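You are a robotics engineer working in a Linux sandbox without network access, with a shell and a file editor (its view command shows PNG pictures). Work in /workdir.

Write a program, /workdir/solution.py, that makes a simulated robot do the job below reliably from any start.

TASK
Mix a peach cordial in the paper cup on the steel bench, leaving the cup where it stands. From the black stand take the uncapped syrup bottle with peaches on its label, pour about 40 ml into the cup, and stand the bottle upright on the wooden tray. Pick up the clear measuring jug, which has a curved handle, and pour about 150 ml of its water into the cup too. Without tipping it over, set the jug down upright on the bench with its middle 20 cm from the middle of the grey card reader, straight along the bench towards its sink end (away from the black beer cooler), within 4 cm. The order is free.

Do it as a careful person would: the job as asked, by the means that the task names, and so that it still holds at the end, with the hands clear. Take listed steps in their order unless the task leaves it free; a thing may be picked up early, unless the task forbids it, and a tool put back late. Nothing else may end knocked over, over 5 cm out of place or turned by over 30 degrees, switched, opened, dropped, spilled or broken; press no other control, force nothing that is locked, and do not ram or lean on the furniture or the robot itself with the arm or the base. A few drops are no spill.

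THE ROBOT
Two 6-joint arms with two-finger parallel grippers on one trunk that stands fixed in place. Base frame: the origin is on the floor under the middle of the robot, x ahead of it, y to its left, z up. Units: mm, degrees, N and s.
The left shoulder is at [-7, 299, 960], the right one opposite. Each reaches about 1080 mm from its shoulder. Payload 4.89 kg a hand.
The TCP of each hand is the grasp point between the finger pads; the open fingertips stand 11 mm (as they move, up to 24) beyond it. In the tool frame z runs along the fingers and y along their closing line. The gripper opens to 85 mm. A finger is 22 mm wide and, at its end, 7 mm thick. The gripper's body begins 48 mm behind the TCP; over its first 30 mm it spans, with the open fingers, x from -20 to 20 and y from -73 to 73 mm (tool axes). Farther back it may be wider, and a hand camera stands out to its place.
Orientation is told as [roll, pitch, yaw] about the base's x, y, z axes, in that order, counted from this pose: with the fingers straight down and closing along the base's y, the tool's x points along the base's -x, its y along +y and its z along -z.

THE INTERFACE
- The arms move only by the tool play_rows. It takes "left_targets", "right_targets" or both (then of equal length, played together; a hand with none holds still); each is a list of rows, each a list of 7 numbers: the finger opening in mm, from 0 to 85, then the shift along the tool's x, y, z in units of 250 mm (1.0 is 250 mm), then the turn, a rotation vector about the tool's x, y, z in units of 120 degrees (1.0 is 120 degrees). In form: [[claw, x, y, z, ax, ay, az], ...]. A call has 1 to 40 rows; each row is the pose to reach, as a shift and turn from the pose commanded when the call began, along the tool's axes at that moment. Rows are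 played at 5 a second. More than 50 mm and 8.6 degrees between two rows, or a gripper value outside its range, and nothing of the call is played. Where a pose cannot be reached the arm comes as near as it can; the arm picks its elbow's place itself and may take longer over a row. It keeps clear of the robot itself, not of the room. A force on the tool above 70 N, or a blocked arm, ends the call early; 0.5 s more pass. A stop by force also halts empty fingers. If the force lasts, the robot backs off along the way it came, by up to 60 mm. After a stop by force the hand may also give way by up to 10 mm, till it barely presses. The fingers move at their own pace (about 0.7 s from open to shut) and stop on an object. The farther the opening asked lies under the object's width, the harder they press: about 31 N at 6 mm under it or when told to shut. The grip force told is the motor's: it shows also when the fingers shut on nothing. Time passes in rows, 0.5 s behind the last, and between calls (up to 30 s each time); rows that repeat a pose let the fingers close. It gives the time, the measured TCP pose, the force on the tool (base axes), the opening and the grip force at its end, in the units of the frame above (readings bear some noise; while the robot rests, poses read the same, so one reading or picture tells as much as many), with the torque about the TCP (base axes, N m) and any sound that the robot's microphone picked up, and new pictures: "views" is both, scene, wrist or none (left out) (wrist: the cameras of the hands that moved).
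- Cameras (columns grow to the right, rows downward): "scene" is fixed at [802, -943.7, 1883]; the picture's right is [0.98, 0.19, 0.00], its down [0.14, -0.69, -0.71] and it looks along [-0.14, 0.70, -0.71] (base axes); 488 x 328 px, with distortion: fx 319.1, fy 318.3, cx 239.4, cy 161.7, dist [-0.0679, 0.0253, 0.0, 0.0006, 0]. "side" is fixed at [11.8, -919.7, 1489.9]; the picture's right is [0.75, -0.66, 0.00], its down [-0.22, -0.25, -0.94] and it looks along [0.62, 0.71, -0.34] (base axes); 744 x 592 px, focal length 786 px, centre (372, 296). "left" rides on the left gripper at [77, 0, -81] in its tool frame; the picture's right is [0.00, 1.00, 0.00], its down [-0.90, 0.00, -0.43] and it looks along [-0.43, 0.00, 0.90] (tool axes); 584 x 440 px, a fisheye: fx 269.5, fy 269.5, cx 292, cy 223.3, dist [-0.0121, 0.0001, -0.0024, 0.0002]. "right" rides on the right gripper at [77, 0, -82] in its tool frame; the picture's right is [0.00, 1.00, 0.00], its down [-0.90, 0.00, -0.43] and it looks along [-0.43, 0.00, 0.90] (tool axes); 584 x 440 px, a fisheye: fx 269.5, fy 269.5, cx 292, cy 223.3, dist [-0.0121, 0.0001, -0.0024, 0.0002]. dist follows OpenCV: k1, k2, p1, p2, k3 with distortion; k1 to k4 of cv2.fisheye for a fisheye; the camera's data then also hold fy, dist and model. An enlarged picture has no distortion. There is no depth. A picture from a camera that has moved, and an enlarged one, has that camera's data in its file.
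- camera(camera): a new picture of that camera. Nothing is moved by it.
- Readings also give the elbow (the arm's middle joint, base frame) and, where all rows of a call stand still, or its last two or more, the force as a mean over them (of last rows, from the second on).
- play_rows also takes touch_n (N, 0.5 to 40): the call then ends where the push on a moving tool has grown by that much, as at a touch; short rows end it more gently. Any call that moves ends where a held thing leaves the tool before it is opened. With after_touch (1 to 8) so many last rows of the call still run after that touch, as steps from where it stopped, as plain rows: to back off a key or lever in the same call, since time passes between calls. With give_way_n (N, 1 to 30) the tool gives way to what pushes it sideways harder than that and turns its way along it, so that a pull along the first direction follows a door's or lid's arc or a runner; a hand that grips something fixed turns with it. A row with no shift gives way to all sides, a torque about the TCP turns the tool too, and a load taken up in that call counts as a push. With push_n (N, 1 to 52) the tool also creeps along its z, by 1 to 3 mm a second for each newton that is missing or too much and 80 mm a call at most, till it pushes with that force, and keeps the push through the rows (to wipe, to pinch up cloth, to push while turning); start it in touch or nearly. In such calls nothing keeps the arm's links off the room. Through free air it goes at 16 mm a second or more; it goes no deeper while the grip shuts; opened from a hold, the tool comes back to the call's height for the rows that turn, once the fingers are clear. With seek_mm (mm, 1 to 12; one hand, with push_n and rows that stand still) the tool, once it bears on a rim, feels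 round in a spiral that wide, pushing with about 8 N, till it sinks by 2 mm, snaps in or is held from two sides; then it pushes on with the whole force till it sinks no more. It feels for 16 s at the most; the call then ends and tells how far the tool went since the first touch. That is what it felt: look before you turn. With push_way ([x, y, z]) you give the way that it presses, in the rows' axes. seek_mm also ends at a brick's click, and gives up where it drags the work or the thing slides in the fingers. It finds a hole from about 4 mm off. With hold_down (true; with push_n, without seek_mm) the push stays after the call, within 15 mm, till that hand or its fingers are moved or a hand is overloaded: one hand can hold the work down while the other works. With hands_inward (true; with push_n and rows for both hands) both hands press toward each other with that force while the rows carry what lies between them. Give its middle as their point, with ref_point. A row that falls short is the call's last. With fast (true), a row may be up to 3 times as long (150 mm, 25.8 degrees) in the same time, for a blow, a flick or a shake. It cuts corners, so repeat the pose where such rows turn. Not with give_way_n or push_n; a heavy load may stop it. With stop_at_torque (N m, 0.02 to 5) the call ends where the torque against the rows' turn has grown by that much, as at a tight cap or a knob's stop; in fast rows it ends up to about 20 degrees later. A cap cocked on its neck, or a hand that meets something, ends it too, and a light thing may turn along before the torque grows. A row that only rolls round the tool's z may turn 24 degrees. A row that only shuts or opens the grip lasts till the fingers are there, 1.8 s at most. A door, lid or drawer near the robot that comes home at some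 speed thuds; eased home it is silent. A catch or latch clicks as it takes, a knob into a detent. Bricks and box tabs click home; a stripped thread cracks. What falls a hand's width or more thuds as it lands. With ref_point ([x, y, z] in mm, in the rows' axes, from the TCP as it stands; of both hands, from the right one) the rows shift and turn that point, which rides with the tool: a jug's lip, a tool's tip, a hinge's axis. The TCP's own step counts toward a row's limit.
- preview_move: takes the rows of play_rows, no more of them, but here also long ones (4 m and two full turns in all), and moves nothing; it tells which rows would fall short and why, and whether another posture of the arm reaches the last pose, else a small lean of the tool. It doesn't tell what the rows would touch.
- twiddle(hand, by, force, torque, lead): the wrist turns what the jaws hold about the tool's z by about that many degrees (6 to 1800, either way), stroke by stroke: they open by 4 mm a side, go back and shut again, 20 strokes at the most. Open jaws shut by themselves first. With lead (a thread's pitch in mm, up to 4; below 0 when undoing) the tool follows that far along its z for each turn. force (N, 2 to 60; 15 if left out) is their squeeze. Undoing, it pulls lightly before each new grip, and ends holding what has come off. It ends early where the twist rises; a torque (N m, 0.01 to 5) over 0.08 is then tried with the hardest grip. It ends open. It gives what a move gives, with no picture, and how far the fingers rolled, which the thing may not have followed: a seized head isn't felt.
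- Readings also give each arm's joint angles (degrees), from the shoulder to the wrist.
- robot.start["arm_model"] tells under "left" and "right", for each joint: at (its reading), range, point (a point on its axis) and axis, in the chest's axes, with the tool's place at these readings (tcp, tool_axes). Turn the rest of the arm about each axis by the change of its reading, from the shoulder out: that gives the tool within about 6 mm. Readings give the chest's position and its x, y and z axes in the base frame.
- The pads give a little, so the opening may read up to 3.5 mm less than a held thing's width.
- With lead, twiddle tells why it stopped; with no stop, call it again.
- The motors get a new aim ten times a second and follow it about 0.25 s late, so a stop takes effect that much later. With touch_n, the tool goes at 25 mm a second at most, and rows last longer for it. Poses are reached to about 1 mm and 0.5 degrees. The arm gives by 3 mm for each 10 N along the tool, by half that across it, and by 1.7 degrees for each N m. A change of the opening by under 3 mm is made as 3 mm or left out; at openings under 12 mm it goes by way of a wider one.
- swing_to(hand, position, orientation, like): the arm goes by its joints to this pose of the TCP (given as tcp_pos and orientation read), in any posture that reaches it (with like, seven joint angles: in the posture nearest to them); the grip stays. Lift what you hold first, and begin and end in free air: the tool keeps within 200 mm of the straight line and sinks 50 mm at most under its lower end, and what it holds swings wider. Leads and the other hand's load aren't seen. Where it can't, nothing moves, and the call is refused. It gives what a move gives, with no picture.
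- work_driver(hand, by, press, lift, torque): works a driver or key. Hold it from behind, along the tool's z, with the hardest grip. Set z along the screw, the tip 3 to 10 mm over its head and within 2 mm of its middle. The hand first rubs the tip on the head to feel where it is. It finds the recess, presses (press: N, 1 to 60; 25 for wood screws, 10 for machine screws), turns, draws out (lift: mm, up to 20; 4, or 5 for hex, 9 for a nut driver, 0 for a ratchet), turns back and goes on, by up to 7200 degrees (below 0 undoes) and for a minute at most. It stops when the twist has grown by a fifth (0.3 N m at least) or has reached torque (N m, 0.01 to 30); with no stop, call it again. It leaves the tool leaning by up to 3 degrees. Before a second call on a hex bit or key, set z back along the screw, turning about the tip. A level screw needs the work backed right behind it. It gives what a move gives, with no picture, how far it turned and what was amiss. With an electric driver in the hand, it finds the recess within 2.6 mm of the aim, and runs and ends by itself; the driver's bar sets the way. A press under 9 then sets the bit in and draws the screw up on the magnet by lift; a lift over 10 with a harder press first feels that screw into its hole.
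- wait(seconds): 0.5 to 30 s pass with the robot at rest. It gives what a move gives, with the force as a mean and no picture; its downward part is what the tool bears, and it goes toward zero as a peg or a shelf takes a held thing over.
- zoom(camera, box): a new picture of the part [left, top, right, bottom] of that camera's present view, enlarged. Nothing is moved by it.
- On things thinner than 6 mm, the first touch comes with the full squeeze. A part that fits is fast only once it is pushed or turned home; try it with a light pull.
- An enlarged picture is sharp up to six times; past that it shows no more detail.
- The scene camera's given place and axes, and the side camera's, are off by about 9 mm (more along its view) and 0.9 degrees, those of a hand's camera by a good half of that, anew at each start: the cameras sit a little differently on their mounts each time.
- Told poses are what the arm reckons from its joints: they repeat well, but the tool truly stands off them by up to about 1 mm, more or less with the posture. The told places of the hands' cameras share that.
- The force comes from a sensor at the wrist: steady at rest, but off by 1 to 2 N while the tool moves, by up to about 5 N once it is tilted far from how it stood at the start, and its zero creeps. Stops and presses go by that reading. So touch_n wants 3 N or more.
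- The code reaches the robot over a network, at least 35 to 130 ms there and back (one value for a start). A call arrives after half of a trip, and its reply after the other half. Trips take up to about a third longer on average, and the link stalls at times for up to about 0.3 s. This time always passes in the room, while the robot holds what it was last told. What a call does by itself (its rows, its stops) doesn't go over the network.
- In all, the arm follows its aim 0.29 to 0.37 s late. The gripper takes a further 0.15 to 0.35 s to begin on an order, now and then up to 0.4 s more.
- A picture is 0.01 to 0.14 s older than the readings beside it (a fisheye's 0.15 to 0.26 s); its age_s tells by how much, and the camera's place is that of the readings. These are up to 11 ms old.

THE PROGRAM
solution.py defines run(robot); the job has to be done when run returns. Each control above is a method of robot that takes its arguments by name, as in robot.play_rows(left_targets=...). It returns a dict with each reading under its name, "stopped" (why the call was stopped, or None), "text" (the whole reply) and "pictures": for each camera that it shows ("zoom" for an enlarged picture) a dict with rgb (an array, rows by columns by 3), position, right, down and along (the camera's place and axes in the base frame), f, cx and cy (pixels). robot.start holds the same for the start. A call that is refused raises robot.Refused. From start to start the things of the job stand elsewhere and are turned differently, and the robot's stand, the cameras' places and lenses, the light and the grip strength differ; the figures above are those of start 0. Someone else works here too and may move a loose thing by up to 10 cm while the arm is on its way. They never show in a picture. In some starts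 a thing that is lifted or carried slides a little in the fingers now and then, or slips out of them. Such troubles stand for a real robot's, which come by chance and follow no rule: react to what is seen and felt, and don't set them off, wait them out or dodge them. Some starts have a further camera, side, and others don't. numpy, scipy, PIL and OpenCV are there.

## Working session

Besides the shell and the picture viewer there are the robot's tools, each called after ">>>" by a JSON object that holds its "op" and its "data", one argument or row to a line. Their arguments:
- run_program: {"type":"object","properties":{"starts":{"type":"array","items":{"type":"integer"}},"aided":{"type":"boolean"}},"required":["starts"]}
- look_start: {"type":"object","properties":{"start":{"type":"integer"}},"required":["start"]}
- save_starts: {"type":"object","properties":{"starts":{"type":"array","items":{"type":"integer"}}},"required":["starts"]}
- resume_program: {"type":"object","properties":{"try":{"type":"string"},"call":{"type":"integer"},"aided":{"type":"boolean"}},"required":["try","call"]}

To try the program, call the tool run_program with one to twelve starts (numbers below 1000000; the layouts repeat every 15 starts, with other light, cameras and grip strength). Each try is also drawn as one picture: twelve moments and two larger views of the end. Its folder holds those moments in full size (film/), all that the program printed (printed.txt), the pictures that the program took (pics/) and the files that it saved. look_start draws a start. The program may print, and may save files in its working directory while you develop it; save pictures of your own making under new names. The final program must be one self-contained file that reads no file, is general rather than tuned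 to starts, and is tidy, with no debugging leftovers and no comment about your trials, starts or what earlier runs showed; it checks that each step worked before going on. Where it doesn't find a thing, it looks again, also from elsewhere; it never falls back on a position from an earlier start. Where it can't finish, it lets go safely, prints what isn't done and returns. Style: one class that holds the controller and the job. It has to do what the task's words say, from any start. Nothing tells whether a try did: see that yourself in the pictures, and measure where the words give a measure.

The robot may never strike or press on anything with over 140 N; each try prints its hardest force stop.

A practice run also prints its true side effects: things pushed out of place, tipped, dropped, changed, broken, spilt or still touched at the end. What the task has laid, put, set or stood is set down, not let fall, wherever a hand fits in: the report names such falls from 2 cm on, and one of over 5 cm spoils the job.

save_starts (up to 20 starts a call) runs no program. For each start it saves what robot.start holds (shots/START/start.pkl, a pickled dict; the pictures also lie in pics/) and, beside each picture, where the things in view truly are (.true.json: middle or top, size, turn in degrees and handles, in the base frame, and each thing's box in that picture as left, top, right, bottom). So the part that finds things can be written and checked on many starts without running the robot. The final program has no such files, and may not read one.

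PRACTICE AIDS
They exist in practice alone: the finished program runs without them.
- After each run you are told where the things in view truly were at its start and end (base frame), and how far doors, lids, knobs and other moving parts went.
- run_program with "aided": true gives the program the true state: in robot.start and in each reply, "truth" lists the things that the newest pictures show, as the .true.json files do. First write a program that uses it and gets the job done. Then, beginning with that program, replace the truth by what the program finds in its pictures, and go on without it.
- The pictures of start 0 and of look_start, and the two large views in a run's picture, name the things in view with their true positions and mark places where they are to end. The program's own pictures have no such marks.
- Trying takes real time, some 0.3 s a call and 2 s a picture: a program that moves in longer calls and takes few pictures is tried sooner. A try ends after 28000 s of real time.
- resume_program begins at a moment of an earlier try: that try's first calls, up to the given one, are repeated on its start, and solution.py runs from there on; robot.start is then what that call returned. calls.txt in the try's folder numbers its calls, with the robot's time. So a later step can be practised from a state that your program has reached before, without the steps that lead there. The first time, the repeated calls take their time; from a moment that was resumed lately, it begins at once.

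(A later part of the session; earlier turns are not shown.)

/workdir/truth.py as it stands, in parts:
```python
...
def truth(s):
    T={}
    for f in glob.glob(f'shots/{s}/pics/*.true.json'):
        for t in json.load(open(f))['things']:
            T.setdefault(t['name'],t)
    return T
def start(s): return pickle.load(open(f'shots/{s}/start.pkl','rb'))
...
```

```bash
cd /workdir; cat src/c_motion.py src/d_plan.py
```

```text
class Cordial:
    """The controller and the job."""

    def __init__(self, robot):
        self.robot = robot
        self.state = dict(robot.start)
        self.aim = {hand: self.pose(hand) for hand in OTHER}
        self.opening = {hand: 85.0 for hand in OTHER}
        self.held = {}
        self.things = {}
        self.room = None
        self.random = np.random.default_rng(1)
        self.setup()

    # ---- Readings and plain moves

    def note(self, reply):
        self.state.update(reply)
        return reply

    def pose(self, hand):
        angles = Rotation.from_euler("xyz", self.state[hand + "_orientation"], degrees=True)
        return np.array(self.state[hand + "_tcp_pos"], float), angles.as_matrix() @ FINGERS_DOWN

    def joints(self, hand):
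        return np.array(self.state[hand + "_joint angles"], float)[[0, 1, 3, 4, 5, 6]]

    def wrist(self, hand):
        return 1 if self.joints(hand)[4] > 0 else -1

    def width(self, hand):
        return self.state[hand + "_grip_width"]

    def rest(self, seconds):
        self.note(self.robot.wait(seconds=seconds))

    def force(self, hand):
        self.rest(0.6)
        return np.array(self.state[hand + "_mean force"])

    def play(self, hand, poses, opening=None, fine=False, **options):
        """Plays the poses and returns why the arm stopped early, if it did.

        Fine moves count from the last commanded pose, so that small steps add up exactly.
        """
        if opening is not None:
            self.opening[hand] = float(opening)
        for first in range(0, len(poses), 40):
            part = poses[first:first + 40]
            origin = invert(self.aim[hand] if fine else self.pose(hand))
            steps = [compose(origin, pose) for pose in part]
            rows = [[self.opening[hand], *(p / 250).tolist(),
                     *(Rotation.from_matrix(r).as_rotvec(degrees=True) / 120).tolist()] for p, r in steps]
            reply = self.note(self.robot.play_rows(**{hand + "_targets": rows}, **options))
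            self.aim[hand] = self.pose(hand) if reply["stopped"] else part[-1]
            if reply["stopped"]:
                return reply["stopped"]
        return None

    def follow(self, hand, poses, opening=None, fine=False):
        """Plays the poses and checks that the hand got there."""
        stopped = self.play(hand, poses, opening, fine)
        if stopped and hand in self.held and not self.has_hold(hand):
            raise Dropped(hand)
        if stopped:
            raise Trouble(f"the {hand} arm stopped: {stopped}")
        if np.linalg.norm(self.pose(hand)[0] - poses[-1][0]) > 10:
            raise Trouble(f"the {hand} arm fell short")

    def go(self, hand, pose, mm=20.0, opening=None):
        self.follow(hand, line(self.pose(hand), pose, mm), opening)

    def set_fingers(self, hand, opening):
        self.play(hand, [self.aim[hand]] * 4, opening, fine=True)

    # ---- Planning

    def tool_spheres(self, hand, opening=None):
        return finger_spheres(self.width(hand) if opening is None else opening)

    def load_spheres(self, load):
        if load is None:
            return np.zeros((0, 4))
        name, (place, axes) = load
        spheres = LOAD_SPHERES[name]
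        return np.column_stack([place + spheres[:, :3] @ axes.T, spheres[:, 3]])

    def body(self, hand, joints=None):
        """The spheres of an arm with its load, as it stands or at each of the given joint angles."""
        in_tool = np.vstack([self.tool_spheres(hand), self.load_spheres(self.held.get(hand))])
        centres, radii = arm_spheres(hand, self.joints(hand) if joints is None else joints, in_tool)
        return centres.reshape(-1, 3), np.tile(radii, len(centres))

    def clearance(self, hand, joints, opening=None, load="as held", touching=(), other="as it stands"):
        """The least gap between the arm or its load and anything else along these joint angles.

        What is named in touching doesn't count. The load may stand on the bench or the stand.
        """
        if joints is None:
            return -math.inf
        load = self.load_spheres(self.held.get(hand) if isinstance(load, str) else load)
        centres, radii = arm_spheres(hand, joints, np.vstack([self.tool_spheres(hand, opening), load]))
        own = len(radii) - len(load)
        in_room = (centres - self.room[0]) @ self.room[1]
        boxes = [box for name, box in FURNITURE.items() if box[5] > BENCH_TOP and name not in touching]
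        gaps = box_distance(in_room, boxes)
        tops = [box for box in FURNITURE.values() if box[5] <= BENCH_TOP]
        gaps[:, :own] = np.minimum(gaps[:, :own], box_distance(in_room[:, :own], tops))
        gaps = np.minimum(gaps, box_distance(centres, TRUNK))
        for name, pose in self.things.items():
            if name not in touching:
                gaps = np.minimum(gaps, thing_distance(name, pose, centres))
        least = (gaps - radii).min()
        hand_part = slice(len(LINK_SPHERES), None)
        least = min(least, self.gap(centres[:, hand_part], radii[hand_part], centres[:, :13], radii[:13]) + 15)
        other = self.body(OTHER[hand]) if isinstance(other, str) else other
        if other is not None and least > 0:
            least = min(least, self.gap(centres, radii, other[0][None], other[1]) - 10)
        return least

    @staticmethod
    def gap(a, a_radii, b, b_radii):
        squares = rowdot(a, a)[:, :, None] + rowdot(b, b)[:, None] - 2 * a @ b.transpose(0, 2, 1)
        return (np.sqrt(np.maximum(squares, 0)) - a_radii[:, None] - b_radii).min()

    def path_clearance(self, hand, poses, wrist=None, **how):
        return self.clearance(hand, inverse(hand, poses, wrist or self.wrist(hand)), **how)

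    @staticmethod
    def joint_line(hand, a, b):
        tcp, axes, _ = forward(hand, np.linspace(a, b, 13))
        spins = Rotation.from_matrix(axes[:-1].transpose(0, 2, 1) @ axes[1:]).magnitude()
        pace = max(np.linalg.norm(np.diff(tcp, axis=0), axis=1).max() / 40, math.degrees(spins.max()) / 7.5)
        return np.linspace(a, b, math.ceil(max(12 * pace, np.abs(b - a).max() / 9, 1)) + 1)[1:]

    def route(self, hand, goal, margin=30.0):
        """Joint angles that take the empty hand to the goal's joint angles clear of everything."""
        start, wrist = self.joints(hand), self.wrist(hand)
        ends = [self.clearance(hand, q) for q in (start, goal)]

        def leg(a, b):
            path = self.joint_line(hand, a, b)
            near = [np.abs(path - q).max(axis=1) < 12 for q in (start, goal)]
            parts = [(~near[0] & ~near[1], margin)] + [(n, min(margin, end - 3)) for n, end in zip(near, ends)]
            clear = all(not part.any() or self.clearance(hand, path[part]) >= need for part, need in parts)
            return path if clear else None

        def backed_off(q):
            tcp, axes, _ = forward(hand, q)
            found = []
            for up, back in ((90, 0), (60, 70), (0, 90), (180, 50), (260, 0)):
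                via = inverse(hand, [(tcp[0] + up * UP - back * axes[0, :, 2], axes[0])], wrist)
                if via is not None:
                    found.append(via[0])
            return found

        direct = leg(start, goal)
        if direct is not None:
            return direct
        outs = [(q, leg(start, q)) for q in backed_off(start)]
        ins = [(q, leg(q, goal)) for q in backed_off(goal)]
        nothing = np.zeros((0, 6))
        outs = [(start, nothing)] + [(q, path) for q, path in outs if path is not None]
        ins = [(goal, nothing)] + [(q, path) for q, path in ins if path is not None]
        for (a, first), (b, last) in itertools.product(outs, ins):
            middle = leg(a, b)
            if middle is not None:
                return np.vstack([first, middle, last])
        for attempt in range(400):
            (a, first), (b, last) = (side[self.random.integers(len(side))] for side in (outs, ins))
            via = a + (b - a) * self.random.uniform(0, 1, 6) + self.random.normal(0, 12 + attempt / 15, 6)
            via = np.clip(via, *JOINT_RANGE.T)
            via[4] = wrist * np.clip(wrist * via[4], 20, 160)
            if self.clearance(hand, via) >= margin:
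                there, on = leg(a, via), leg(via, b)
                if there is not None and on is not None:
                    return np.vstack([first, there, on, last])
        return None

    def travel(self, hand, pose, wrist=1, opening=None):
        """Takes the empty hand to the pose, with its wrist bent the given way."""
        if wrist != self.wrist(hand):
            self.turn_wrist_over(hand)
        goal = inverse(hand, [pose], wrist)
        if goal is None:
            raise Trouble(f"the {hand} hand can't reach a pose")
        self.travel_to_joints(hand, goal[0], opening)

    def travel_to_joints(self, hand, goal, opening=None):
        path = self.route(hand, goal)
        if path is None:
            path = self.route(hand, goal, 15.0)
        if path is None:
            raise Trouble(f"no free way for the {hand} arm")
        self.follow(hand, list(zip(*forward(hand, path)[:2])), opening)

    def turn_wrist_over(self, hand):
        """Swings the fifth joint through zero, in the free air over the arm's own side."""
        sides = {1: np.array([-62.0, -28, 104, 150, 25, -80]), -1: np.array([-62.0, -28, 104, 10, -25, 60])}
        wrist = self.wrist(hand)
        self.travel_to_joints(hand, sides[wrist])
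        goal = sides[-wrist]
        tcp, axes, _ = forward(hand, goal)
        with warnings.catch_warnings():
            warnings.simplefilter("ignore")
            angles = Rotation.from_matrix(axes[0] @ FINGERS_DOWN).as_euler("xyz", degrees=True)
        self.note(self.robot.swing_to(hand=hand, position=tcp[0].tolist(), orientation=angles.tolist(),
                                      like=np.insert(goal, 2, 0.0).tolist()))
        self.aim[hand] = self.pose(hand)
        if self.wrist(hand) == wrist:
            raise Trouble(f"the {hand} wrist didn't turn over")

    def carry_path(self, hand, start, goal, margin=25.0, wrist=None, **how):
        """Poses that carry the load upright from start to goal, as low and direct as can be, or None."""
        spin = Rotation.from_matrix(goal[1] @ start[1].T).as_rotvec(degrees=True)[2]
        wrist = wrist or self.wrist(hand)
        need = min([margin] + [self.path_clearance(hand, [end], wrist, **how) - 2 for end in (start, goal)])
        across = np.cross(UP, unit((goal[0] - start[0]) * [1, 1, 0] + 1e-6))
        ways = [(rise, bow) for rise in (0, 45, 90, 135, 180) for bow in (0, 70, -70, 150, -150, 250, -250)]
        for rise, bow in sorted(ways, key=lambda way: way[0] + 0.45 * abs(way[1])):
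            level = min(start[0][2], goal[0][2]) + rise
            for yaw in (spin, spin - math.copysign(360, spin)):
                a, b = start[0].copy(), goal[0].copy()
                a[2], b[2] = max(a[2], level), max(b[2], level)
                n = math.ceil(max(1, (np.linalg.norm(b - a) + 1.5 * abs(bow)) / 22, abs(yaw) / 6))
                parts = (1 - np.cos(np.pi * np.arange(1, n + 1) / n)) * 0.25 + np.arange(1, n + 1) / n * 0.5
                over = [(a + (b - a) * s + across * bow * math.sin(math.pi * s), turn(UP, yaw * s) @ start[1])
                        for s in parts]
                path = line(start, (a, start[1]), 15) + over + line(over[-1], goal, 15)
                if self.path_clearance(hand, [start] + path, wrist, **how) >= need:
                    return path
        return None

    # ---- Choosing poses

    def room_yaw(self):
        return bearing(self.room[1][:, 0])

    @staticmethod
    def neck_grip(tilt):
        """The bottle's pose in a tool that takes its neck, leaning down by tilt, with the camera below."""
        return invert((285.0 * UP, axes_along(turn([0, 1, 0], tilt) @ heading(0), -UP)))

    @staticmethod
    def body_grip():
        """The bottle's pose in a tool that takes its body, with the camera above."""
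        return invert((np.array([-3.0, 0.0, 140.0]), axes_along(turn([0, 1, 0], 8) @ heading(0), UP)))

    @staticmethod
    def jug_grip(side):
        """The jug's pose in a tool with one finger inside its wall and one behind its handle."""
        return invert((np.array([78.5, 0.0, 126.0]), axes_along(np.array([-0.04, 0.0, -1.0]), side * heading(90))))

    @staticmethod
    def pour_pose(name, cup, way, tilt, spin):
        """The pose of a vessel that is tilted towards the heading way, with its lip over the cup."""
        axes = turn(heading(way + 90), tilt) @ turn(UP, way + spin)
        if name == "jug":
            lip, foot, short, gap = np.array([-JUG_SPOUT, 0, JUG_HEIGHT]), 52.0, 16.0, 22.0
        else:
            lip, foot, short, gap = turn(UP, -spin) @ [NECK_RADIUS - 2, 0, BOTTLE_HEIGHT], BOTTLE_RADIUS, 12.0, 24.0
        a = math.radians(tilt)
        under = lip[2] * math.cos(a) + (foot - math.hypot(*lip[:2])) * math.sin(a)
        height = max(CUP_HEIGHT + gap, under + 45)
        back = short + max(0.0, 40 - tilt) * (2.2 if name == "bottle" else 0.7)
        return cup[0] + height * UP - back * heading(way) - axes @ lip, axes

    def pour_path(self, name, in_tool, way, spin, tilts):
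        to_tool = invert(in_tool)
        return [compose(self.pour_pose(name, self.things["cup"], way, tilt, spin), to_tool) for tilt in tilts]

    def plan_pour(self, name, in_tool, wrist):
        """The heading to pour along, the vessel's turn about its axis, and the pose to watch from."""
        tilts = range(0, 111, 5) if name == "bottle" else range(0, 86, 5)
        load, opening = (name, in_tool), 77 if name == "bottle" else 42
        pours = []
        for way in range(0, 360, 10):
            for spin in (90, -90) if name == "bottle" else (180,):
                q = inverse("right", self.pour_path(name, in_tool, way, spin, tilts), wrist)
                gap = self.clearance("right", q, opening, load, touching=("cup", name), other=None)
                gap = min(gap, self.clearance("right", q, opening, load, touching=(name,), other=None) + 15)
                if gap > 20:
                    pours.append((min(gap, 35) + 0.1 * min(q[:, 2].min(), 40), way, spin, q))
        cup = self.things["cup"][0]
        slant, target = (25, cup + 30 * UP) if name == "bottle" else (36, cup + 60 * UP)
        views = []
        for side, far, roll in itertools.product(range(0, 360, 20), (340, 420), range(0, 360, 45)):
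            eye = target + far * (turn(heading(side + 90), slant) @ UP)
            pose = camera_pose(eye, target, roll)
            q = inverse("left", [pose], 1)
            gap = self.clearance("left", q, 85, None, touching=(name,), other=None)
            if gap > 20:
                views.append((gap, eye, pose, self.body("left", q)))
        best = (-math.inf,)
        for merit, way, spin, q in sorted(pours, key=lambda pour: -pour[0])[:14]:
            in_hand = np.vstack([finger_spheres(opening), self.load_spheres(load)])
            centres, radii = arm_spheres("right", q, in_hand)
            pouring = centres[len(q) * 2 // 3:]
            for gap, eye, pose, (own, own_radii) in views:
                apart = self.gap(centres, radii, own[None], own_radii) - 10
                side = unit((eye - target) * [1, 1, 0])
                far_wall = target - 28 * side
                sight = far_wall + np.outer(np.linspace(0.1, 1, 20), eye - far_wall)
                free = self.gap(pouring, radii, sight[None], np.zeros(20))
                if apart > 12 and free > 6:
                    total = merit + min(gap, apart, 45) + 0.7 * min(free, 25) - 0.03 * np.linalg.norm(eye - target)
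                    best = max(best, (total, way, spin, pose), key=lambda plan: plan[0])
        if len(best) == 1:
            raise Trouble(f"no room to pour from the {name}")
        return best[1:]
```

```bash
cd /workdir; cat src/x_exp.py src/x_exp2.py fake.py truth.py geo.py pics.py mont.py
```

```text
    def setup(self):
        np.set_printoptions(precision=1,suppress=True,linewidth=200)
        T={t['name']:t for t in self.robot.start['truth']}
        b=T['steel work bench']['top']; self.room=(np.array([b[0]-340,b[1]+730,0.]),np.eye(3))
        self.things['cup']=standing(T['paper cup']['centre'])
        self.things['bottle']=standing(T['peach syrup bottle']['centre'])
        j=T['measuring jug']; self.things['jug']=standing(np.array(j['centre'])-13.5*heading(j['yaw']),j['yaw'])
        self.things['tray']=standing(T['serving tray']['top'],T['serving tray']['yaw'])
        self.things['reader']=standing([698,-88],0)
    def has_hold(self,h): return True
    def pic(self,cam,half=None):
        r=self.note(self.robot.zoom(camera=cam,box=[292-half,223-half,292+half,223+half]) if half else self.robot.camera(camera=cam))
    def rd(self,tag,h='right',t=1):
        self.rest(t); r=self.state
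        print(tag,r['clock'],r[h+'_mean force'],r[h+'_ft_torque'],r[h+'_grip_width'],r[h+'_grasp_force'],[ [v for k,v in t.items() if k not in('name','size','box','foot_top_z','handles')] for t in r['truth'] if any(w in t['name'] for w in self.watch)])
    def exp_bottle(self):
        self.watch=['peach','paper cup']
        g=self.neck_grip(30); b=standing(self.things['bottle'][0],50)
        grasp=compose(b,invert(g)); pre=shifted(grasp,-120*heading(50))
        self.travel('left',pre,opening=65); self.rd('pre','left')
        self.go('left',grasp); self.set_fingers('left',0); self.rd('shut','left')
        self.held['left']=('bottle',g); del self.things['bottle']
        self.go('left',shifted(grasp,15*UP),5); self.rd('up','left')
        out=shifted(grasp,[-10,-90,25]); self.go('left',out,10)
        b=standing([860,60],20); down=compose(b,invert(g))
        path=self.carry_path('left',out,shifted(down,25*UP)); self.follow('left',path); self.rd('carried','left')
        print(self.play('left',line(self.pose('left'),shifted(down,-8*UP),3),touch_n=4)); self.rd('down','left'); print(self.pose('left')[0]-down[0])
        self.set_fingers('left',65); del self.held['left']; self.things['bottle']=b
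        self.go('left',shifted(self.pose('left'),-110*heading(20)+30*UP))
        g=self.body_grip()
        way,spin,watch=self.plan_pour('bottle',g,-1); print(way,spin,watch[0])
        self.travel('left',(np.array([300,300,1330.]),FINGERS_DOWN),opening=85)
        b=standing(b[0],25); grasp=compose(b,invert(g)); pre=shifted(grasp,-110*heading(25))
        print(self.path_clearance('right',line(pre,grasp),-1,touching=('bottle',)))
        self.travel('right',pre,-1); self.rd('pre')
        self.go('right',grasp,10); self.rd('at'); self.set_fingers('right',0); self.rd('shut')
        self.held['right']=('bottle',g); del self.things['bottle']
        up=shifted(grasp,25*UP); self.go('right',up,5); self.rd('up')
        P=lambda t:self.pour_path('bottle',g,way,spin,t)
        self.follow('right',self.carry_path('right',up,P([0])[0]))
        self.travel('left',watch); self.pic('left',50)
        self.follow('right',P(range(0,92,3))); self.pic('right'); self.pic('left'); 
        for a in range(91,108,1):
            self.follow('right',P([a]),fine=True); self.pic('left',50); self.rd(a); self.pic('left',50)
        self.pic('right')
        self.follow('right',P(range(105,-1,-3))); self.rd('back'); self.pic('left',50); self.pic('right')

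def run(robot):
    Cordial(robot).exp_bottle()

    def setup(self):
        np.set_printoptions(precision=1,suppress=True,linewidth=200)
        T={t['name']:t for t in self.robot.start['truth']}
        b=T['steel work bench']['top']; self.room=(np.array([b[0]-340,b[1]+730,0.]),np.eye(3))
        self.things['cup']=standing(T['paper cup']['centre'])
        self.things['bottle']=standing(T['peach syrup bottle']['centre'])
        j=T['measuring jug']; self.things['jug']=standing(np.array(j['centre'])-13.5*heading(j['yaw']),j['yaw'])
        self.things['tray']=standing(T['serving tray']['top'],T['serving tray']['yaw'])
        self.things['reader']=standing([698,-88],0)
    def has_hold(self,h): return True
    def pic(self,cam,half=None):
        r=self.note(self.robot.zoom(camera=cam,box=[292-half,223-half,292+half,223+half]) if half else self.robot.camera(camera=cam))
    def rd(self,tag,h='right',t=1):
        self.rest(t); r=self.state
        print(tag,r['clock'],r[h+'_mean force'],r[h+'_ft_torque'],r[h+'_grip_width'],r[h+'_grasp_force'],[ [v for k,v in t.items() if k not in('name','size','box','foot_top_z','handles')] for t in r['truth'] if any(w in t['name'] for w in self.watch)])
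    def exp_bottle(self):
        self.watch=['peach','paper cup']
        g=self.neck_grip(30); b=standing(self.things['bottle'][0],50)
        grasp=compose(b,invert(g)); pre=shifted(grasp,-120*heading(50))
        self.travel('left',pre,opening=65); self.rd('pre','left')
        self.go('left',grasp); self.set_fingers('left',0); self.rd('shut','left')
        self.held['left']=('bottle',g); del self.things['bottle']
        self.go('left',shifted(grasp,15*UP),5); self.rd('up','left')
        out=shifted(grasp,[-10,-90,25]); self.go('left',out,10)
        b=standing([860,60],20); down=compose(b,invert(g))
        path=self.carry_path('left',out,shifted(down,25*UP)); self.follow('left',path); self.rd('carried','left')
        print(self.play('left',line(self.pose('left'),shifted(down,-8*UP),3),touch_n=4)); self.rd('down','left'); print(self.pose('left')[0]-down[0])
        self.set_fingers('left',65); del self.held['left']; self.things['bottle']=b
        self.go('left',shifted(self.pose('left'),-110*heading(20)+30*UP))
        g=self.body_grip()
        way,spin,watch=self.plan_pour('bottle',g,-1); print(way,spin,watch[0])
        self.travel('left',(np.array([300,300,1330.]),FINGERS_DOWN),opening=85)
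        b=standing(b[0],25); grasp=compose(b,invert(g)); pre=shifted(grasp,-110*heading(25))
        print(self.path_clearance('right',line(pre,grasp),-1,touching=('bottle',)))
        self.travel('right',pre,-1); self.rd('pre')
        self.go('right',grasp,10); self.rd('at'); self.set_fingers('right',0); self.rd('shut')
        self.held['right']=('bottle',g); del self.things['bottle']
        up=shifted(grasp,25*UP); self.go('right',up,5); self.rd('up')
        P=lambda t:self.pour_path('bottle',g,way,spin,t)
        self.follow('right',self.carry_path('right',up,P([0])[0]))
        self.travel('left',watch); self.pic('left',50)
        self.follow('right',P(range(0,92,3))); self.pic('right'); self.pic('left'); 
        for a in range(91,108,1):
            self.follow('right',P([a]),fine=True); self.pic('left',50); self.rd(a); self.pic('left',50)
        self.pic('right')
        self.follow('right',P(range(105,-1,-3))); self.rd('back'); self.pic('left',50); self.pic('right')

    def exp_jug(self):
        self.watch=['jug']
        self.opening['right']=0
        self.travel('left',(np.array([300,300,1330.]),FINGERS_DOWN),opening=85)
        g=self.body_grip(); self.held['right']=('bottle',g); del self.things['bottle']
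        b=standing([900,-450],0,9); down=compose(b,invert(g))
        self.follow('right',self.carry_path('right',self.pose('right'),shifted(down,90*UP)))
        self.go('right',shifted(down,15*UP),10)
        print(self.play('right',line(self.pose('right'),shifted(down,-8*UP),3),touch_n=4)); print(self.pose('right')[0]-down[0])
        self.set_fingers('right',85); del self.held['right']; self.things['bottle']=b
        self.go('right',shifted(self.pose('right'),-70*heading(0)+30*UP))
        g=self.jug_grip(1); grasp=compose(self.things['jug'],invert(g)); pre=shifted(grasp,90*UP)
        self.travel('right',pre,1,opening=72); self.rd('pre'); self.pic('right')
        self.go('right',grasp,10); self.rd('at'); self.pic('right'); self.set_fingers('right',0); self.rd('shut'); self.pic('right')
        self.held['right']=('jug',g); del self.things['jug']
        up=shifted(grasp,25*UP); self.go('right',up,5); self.rd('up'); self.pic('right')
        way,spin,watch=self.plan_pour('jug',g,1); print(way,spin,watch[0])
        P=lambda t:self.pour_path('jug',g,way,spin,t)
        self.follow('right',self.carry_path('right',up,P([0])[0]))
        self.travel('left',watch); self.rd('watch'); self.pic('left',60); self.pic('left')
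        self.follow('right',P(range(0,55,3))); self.pic('right'); self.pic('left')
        for a in range(56,73,2):
            self.follow('right',P([a-1,a]),fine=True); self.pic('left',60); self.rd(a,t=2); self.pic('left',60)
        self.pic('right')
        self.follow('right',P(range(70,-1,-3))); self.rd('back'); self.pic('left',60); self.pic('right')

def run(robot):
    robot.start['truth']=TT
    Cordial(robot).exp_jug()

TT=[{'name': 'peach syrup bottle', 'centre': [766.0, 381.0, 1058.0], 'size': [77.0, 77.0, 316.0], 'yaw': -48.0, 'tilt': 0, 'foot_top_z': [900.0, 1216.0], 'box': [196, 170, 241, 334]}, {'name': 'paper cup', 'centre': [699.0, 121.0, 956.0], 'size': [90.0, 88.0, 112.0], 'yaw': 103.0, 'tilt': 0, 'foot_top_z': [900.0, 1012.0], 'box': [239, 309, 293, 386]}, {'name': 'serving tray', 'top': [960.0, -475.0, 909.0], 'size': [328.0, 238.0], 'yaw': -90.0}, {'name': 'measuring jug', 'centre': [590.0, -212.0, 972.0], 'size': [173.0, 120.0, 145.0], 'yaw': 4.0, 'tilt': 0, 'foot_top_z': [900.0, 1045.0], 'handles': [[670.0, -207.0, 980.0]], 'box': [286, 367, 393, 507]}, {'name': 'steel work bench', 'top': [770.0, -510.0, 900.0], 'size': [1460.0, 680.0], 'yaw': -90.0}]
import numpy as np, warnings
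from scipy.spatial.transform import Rotation
from truth import start,truth
READER={0:(698,-88),1:(582,-63),2:(588,-69),3:(678,-51),5:(563,-36),8:(605,171),10:(680,145),11:(629,-229),12:(591,-58),14:(486,-82),4:(905,75),6:(660,10),7:(830,20),9:(720,100),13:(800,130)}
class Refused(Exception): pass
class Fake:
    Refused=Refused
    def __init__(s,n,M):
        s.M=M; s.start=start(n); s.start['truth']=list(truth(n).values()); s.st=dict(s.start); s.calls=0; s.rows=0
        s.q={h:np.array(s.st[h+'_joint angles'])[[0,1,3,4,5,6]] for h in('left','right')}; s.w={'left':85.,'right':85.}; s.grasp=None
    def rep(s):
        for h in s.q:
            p,R,_=s.M.forward(h,s.q[h])
            with warnings.catch_warnings():
                warnings.simplefilter('ignore'); o=Rotation.from_matrix(R[0]@s.M.FINGERS_DOWN).as_euler('xyz',degrees=True)
            s.st.update({h+'_tcp_pos':list(p[0]),h+'_orientation':list(o),h+'_joint angles':list(np.insert(s.q[h],2,0)),h+'_grip_width':s.w[h],h+'_mean force':[0,0,0]})
        s.st['stopped']=None; s.calls+=1; return dict(s.st)
    def play_rows(s,**k):
        for h in s.q:
            rows=k.get(h+'_targets')
            if not rows: continue
            p,R,_=s.M.forward(h,s.q[h]); p=p[0];R=R[0]; last=(p,R); assert len(rows)<=40
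            for r in rows:
                P=(p+R@np.array(r[1:4])*250,R@Rotation.from_rotvec(np.array(r[4:])*120,degrees=True).as_matrix())
                assert np.linalg.norm(P[0]-last[0])<=49 and s.M.angle_between(P[1],last[1])<8.4,('row too long',np.linalg.norm(P[0]-last[0]),s.M.angle_between(P[1],last[1]))
                last=P; q=s.M.inverse(h,[P],1 if s.q[h][4]>0 else -1)
                assert q is not None,('unreachable',h,P,s.q[h])
                assert np.abs(q[0]-s.q[h]).max()<35,('jump',q,s.q[h])
                s.q[h]=q[0]; s.rows+=1
            s.w[h]=rows[-1][0] if rows[-1][0]>0 else (s.grasp or (30 if h=='left' else 75))
        return s.rep()
    def swing_to(s,hand,position,orientation,like): s.q[hand]=np.array(like)[[0,1,3,4,5,6]]; return s.rep()
    def wait(s,seconds): return s.rep()
    def camera(s,camera): return s.rep()
    def zoom(s,camera,box): return s.rep()
def why(c,M,hand,q,opening=None,load='as held',touching=()):
    load=c.load_spheres(c.held.get(hand) if isinstance(load,str) else load)
    cen,rad=M.arm_spheres(hand,q,np.vstack([c.tool_spheres(hand,opening),load])); own=len(rad)-len(load)
    r=(cen-c.room[0])@c.room[1]; out=[]
    for n,b in M.FURNITURE.items():
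        g=M.box_distance(r,[b])-rad
        if b[5]<=900: g=g[:,:own]
        out.append((round(g.min()),n,np.unravel_index(g.argmin(),g.shape)))
    for n,p in c.things.items():
        if n in touching: continue
        g=M.thing_distance(n,p,cen)-rad; out.append((round(g.min()),n,np.unravel_index(g.argmin(),g.shape)))
    L=len(M.LINK_SPHERES)
    out.append((round(c.gap(cen[:,L:],rad[L:],cen[:,:13],rad[:13])+15),'self',()))
    o=c.body(M.OTHER[hand]); out.append((round(c.gap(cen,rad,o[0][None],o[1])-10),'other',()))
    print([(a,b,tuple(int(i) for i in d)) for a,b,d in sorted(out)[:4]])
import json,glob,pickle,sys
def truth(s):
    T={}
    for f in glob.glob(f'shots/{s}/pics/*.true.json'):
        for t in json.load(open(f))['things']:
            T.setdefault(t['name'],t)
    return T
def start(s): return pickle.load(open(f'shots/{s}/start.pkl','rb'))
if __name__=='__main__':
  for s in range(20):
    S=start(s)
    print('==',s,list(S['pictures']),S['left_tcp_pos'],S['left_orientation'],S['right_tcp_pos'],S['right_orientation'],S['chest position'],S['pictures']['scene']['position'],S['pictures']['scene']['rgb'].shape,S['pictures']['scene']['f'],S['pictures']['left']['rgb'].shape,S['pictures']['left']['f'])
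    for n,t in truth(s).items():
        print('   ',n,{k:v for k,v in t.items() if k not in('name','box')})
import json,glob,cv2,numpy as np
np.set_printoptions(precision=1,suppress=True,linewidth=200)
def load(f):
    c=json.load(open(f[:-4]+'.json'))
    for k in('position','right','down','along','dist'):
        if k in c: c[k]=np.array(c[k],float)
    c['rgb']=cv2.imread(f)[:,:,::-1].copy(); return c
def ray(c,u,v):
    x=(u-c['cx'])/c['f'];y=(v-c['cy'])/c.get('fy',c['f'])
    if c.get('model')=='fisheye':
        r=np.hypot(x,y);t=r;k=c['dist']
        for _ in range(8): t=r/(1+k[0]*t**2+k[1]*t**4+k[2]*t**6+k[3]*t**8)
        s=np.tan(t)/max(r,1e-9); x*=s;y*=s
    elif c.get('model')=='radial':
        x,y=cv2.undistortPoints(np.array([[[x,y]]]),np.eye(3),c['dist'])[0,0]
    d=c['right']*x+c['down']*y+c['along']; return c['position'],d/np.linalg.norm(d)
def tri(*rs):
    A=sum(np.eye(3)-np.outer(d,d) for o,d in rs); b=sum((np.eye(3)-np.outer(d,d))@o for o,d in rs)
    p=np.linalg.solve(A,b); return p,round(max(np.linalg.norm(np.cross(p-o,d)) for o,d in rs),1)
def plane(r,ax,val):
    o,d=r; return o+d*(val-o[ax])/d[ax]
def axis_rz(r,xy):
    o,d=r; t=((np.array(xy)-o[:2])@d[:2])/(d[:2]@d[:2]); p=o+t*d
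    e=p[:2]-xy; return round(float(e[0]*d[1]-e[1]*d[0])/np.linalg.norm(d[:2]),1),round(p[2]-900,1)
import sys,glob,cv2
from mont import mont
def show(run,pat='*',flip=False,cols=4,w=None,sel=None,out='v/a.png'):
    f=sorted(glob.glob(f'runs/{run}*/pics/{pat}.png'))
    if sel is not None: f=f[sel] if isinstance(sel,slice) else [f[i] for i in sel]
    ims=[]
    for x in f:
        im=cv2.imread(x)
        if flip: im=im[::-1,::-1].copy()
        cv2.putText(im,x.split('/')[-1][:-4],(5,20),0,0.6,(0,255,0),2); ims.append(im)
    mont(ims,out,cols,w)
import cv2,numpy as np,sys
def mont(files,out,cols,w=None):
    ims=[cv2.imread(f) if isinstance(f,str) else f for f in files]
    ims=[i for i in ims if i is not None]
    if w: ims=[cv2.resize(i,(w,int(i.shape[0]*w/i.shape[1])),interpolation=cv2.INTER_AREA if w<i.shape[1] else cv2.INTER_CUBIC) for i in ims]
    H=max(i.shape[0] for i in ims);W=max(i.shape[1] for i in ims)
    rows=(len(ims)+cols-1)//cols
    o=np.zeros((H*rows,W*cols,3),np.uint8)
    for k,i in enumerate(ims):
        o[(k//cols)*H:(k//cols)*H+i.shape[0],(k%cols)*W:(k%cols)*W+i.shape[1]]=i
    cv2.imwrite(out,o)
if __name__=='__main__':
    mont(sys.argv[4:],sys.argv[1],int(sys.argv[2]),int(sys.argv[3]))
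```

```bash
cd /workdir; python mont.py v/a.png 4 480 shots/{0,1,2,3,4,5,6,7}/pics/000_scene.png; python mont.py v/b.png 4 480 shots/{0,1,2,3,4,5,6,7}/pics/000_side.png; ls shots/0/pics; python - <<'E'
from truth import *
for s in range(15):
    T=truth(s);S=start(s)
    b=T['steel work bench']['top'] if 'steel work bench' in T else None
    print(s,'bench',b,'cup',T['paper cup']['centre'][:2],'jug',T['measuring jug']['centre'][:2],T['measuring jug']['yaw'],'tray',T['serving tray']['top'][:2],T['serving tray']['yaw'],'bot',T['peach syrup bottle']['centre'][:2],S['left_tcp_pos'],S['right_tcp_pos'])
print(list(truth(0)))
E
```

```text
000_left.json
000_left.png
000_left.true.json
000_right.json
000_right.png
000_right.true.json
000_scene.json
000_scene.png
000_scene.true.json
000_side.json
000_side.png
000_side.true.json
0 bench [770.0, -510.0, 900.0] cup [699.0, 121.0] jug [590.0, -212.0] 4.0 tray [960.0, -475.0] -90.0 bot [766.0, 381.0] [377.1, 92.2, 1253.7] [355.5, -156.0, 1334.6]
1 bench [770.0, -510.0, 900.0] cup [690.0, 108.0] jug [516.0, -424.0] 18.0 tray [926.0, -500.0] 0.0 bot [766.0, 381.0] [385.4, 44.8, 1222.6] [377.8, -286.6, 1345.1]
2 bench [770.0, -410.0, 900.0] cup [573.0, 78.0] jug [578.0, -349.0] 5.0 tray [998.0, -336.0] 91.0 bot [766.0, 481.0] [452.9, 141.5, 1223.2] [413.1, -232.4, 1265.7]
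3 bench [770.0, -460.0, 900.0] cup [552.0, 240.0] jug [568.0, -338.0] 87.0 tray [987.0, -404.0] 94.0 bot [766.0, 431.0] [405.8, 589.8, 1252.3] [439.4, -178.0, 1223.2]
4 bench [770.0, -510.0, 900.0] cup [701.0, 148.0] jug [617.0, -321.0] 94.0 tray [960.0, -475.0] -90.0 bot [766.0, 381.0] [405.9, 584.1, 1246.2] [497.3, -258.1, 1222.8]
5 bench [770.0, -510.0, 900.0] cup [586.0, 190.0] jug [499.0, -366.0] -83.0 tray [966.0, -410.0] -90.0 bot [766.0, 381.0] [412.6, 577.9, 1262.0] [354.6, -156.6, 1295.5]
6 bench [770.0, -560.0, 900.0] cup [538.0, 152.0] jug [554.0, -199.0] -120.0 tray [917.0, -541.0] -170.0 bot [766.0, 331.0] [411.9, 571.0, 1223.2] [323.7, -213.2, 1323.2]
7 bench [770.0, -560.0, 900.0] cup [531.0, 121.0] jug [590.0, -496.0] -174.0 tray [960.0, -525.0] -90.0 bot [766.0, 331.0] [382.8, 61.2, 1246.1] [330.5, -203.4, 1319.3]
8 bench [720.0, -510.0, 900.0] cup [433.0, -50.0] jug [603.0, -463.0] 95.0 tray [925.0, -469.0] 87.0 bot [716.0, 381.0] [382.9, 61.3, 1222.9] [338.0, -190.0, 1322.9]
9 bench [770.0, -510.0, 900.0] cup [568.0, 183.0] jug [624.0, -334.0] -82.0 tray [934.0, -456.0] -11.0 bot [766.0, 381.0] [358.2, 149.7, 1324.0] [358.8, -148.0, 1270.3]
10 bench [620.0, -460.0, 900.0] cup [373.0, 69.0] jug [539.0, -344.0] 98.0 tray [813.0, -360.0] -91.0 bot [616.0, 431.0] [448.9, 152.4, 1245.0] [328.0, -206.6, 1303.9]
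11 bench [770.0, -510.0, 900.0] cup [616.0, 80.0] jug [564.0, -470.0] 5.0 tray [960.0, -475.0] -90.0 bot [766.0, 381.0] [386.5, 34.7, 1267.8] [403.4, -249.5, 1268.0]
12 bench [770.0, -560.0, 900.0] cup [724.0, 96.0] jug [516.0, -382.0] 7.0 tray [884.0, -513.0] 90.0 bot [766.0, 331.0] [384.8, 49.0, 1223.0] [393.7, -263.8, 1297.8]
13 bench [770.0, -460.0, 900.0] cup [595.0, 246.0] jug [642.0, -260.0] -89.0 tray [926.0, -366.0] 96.0 bot [766.0, 431.0] [366.6, 126.1, 1316.3] [359.2, -146.6, 1315.4]
14 bench [720.0, -460.0, 900.0] cup [461.0, 98.0] jug [550.0, -214.0] 173.0 tray [910.0, -425.0] -90.0 bot [716.0, 431.0] [362.9, 136.3, 1295.0] [344.1, -179.4, 1299.7]
['peach syrup bottle', 'paper cup', 'serving tray', 'measuring jug', 'steel work bench']
```

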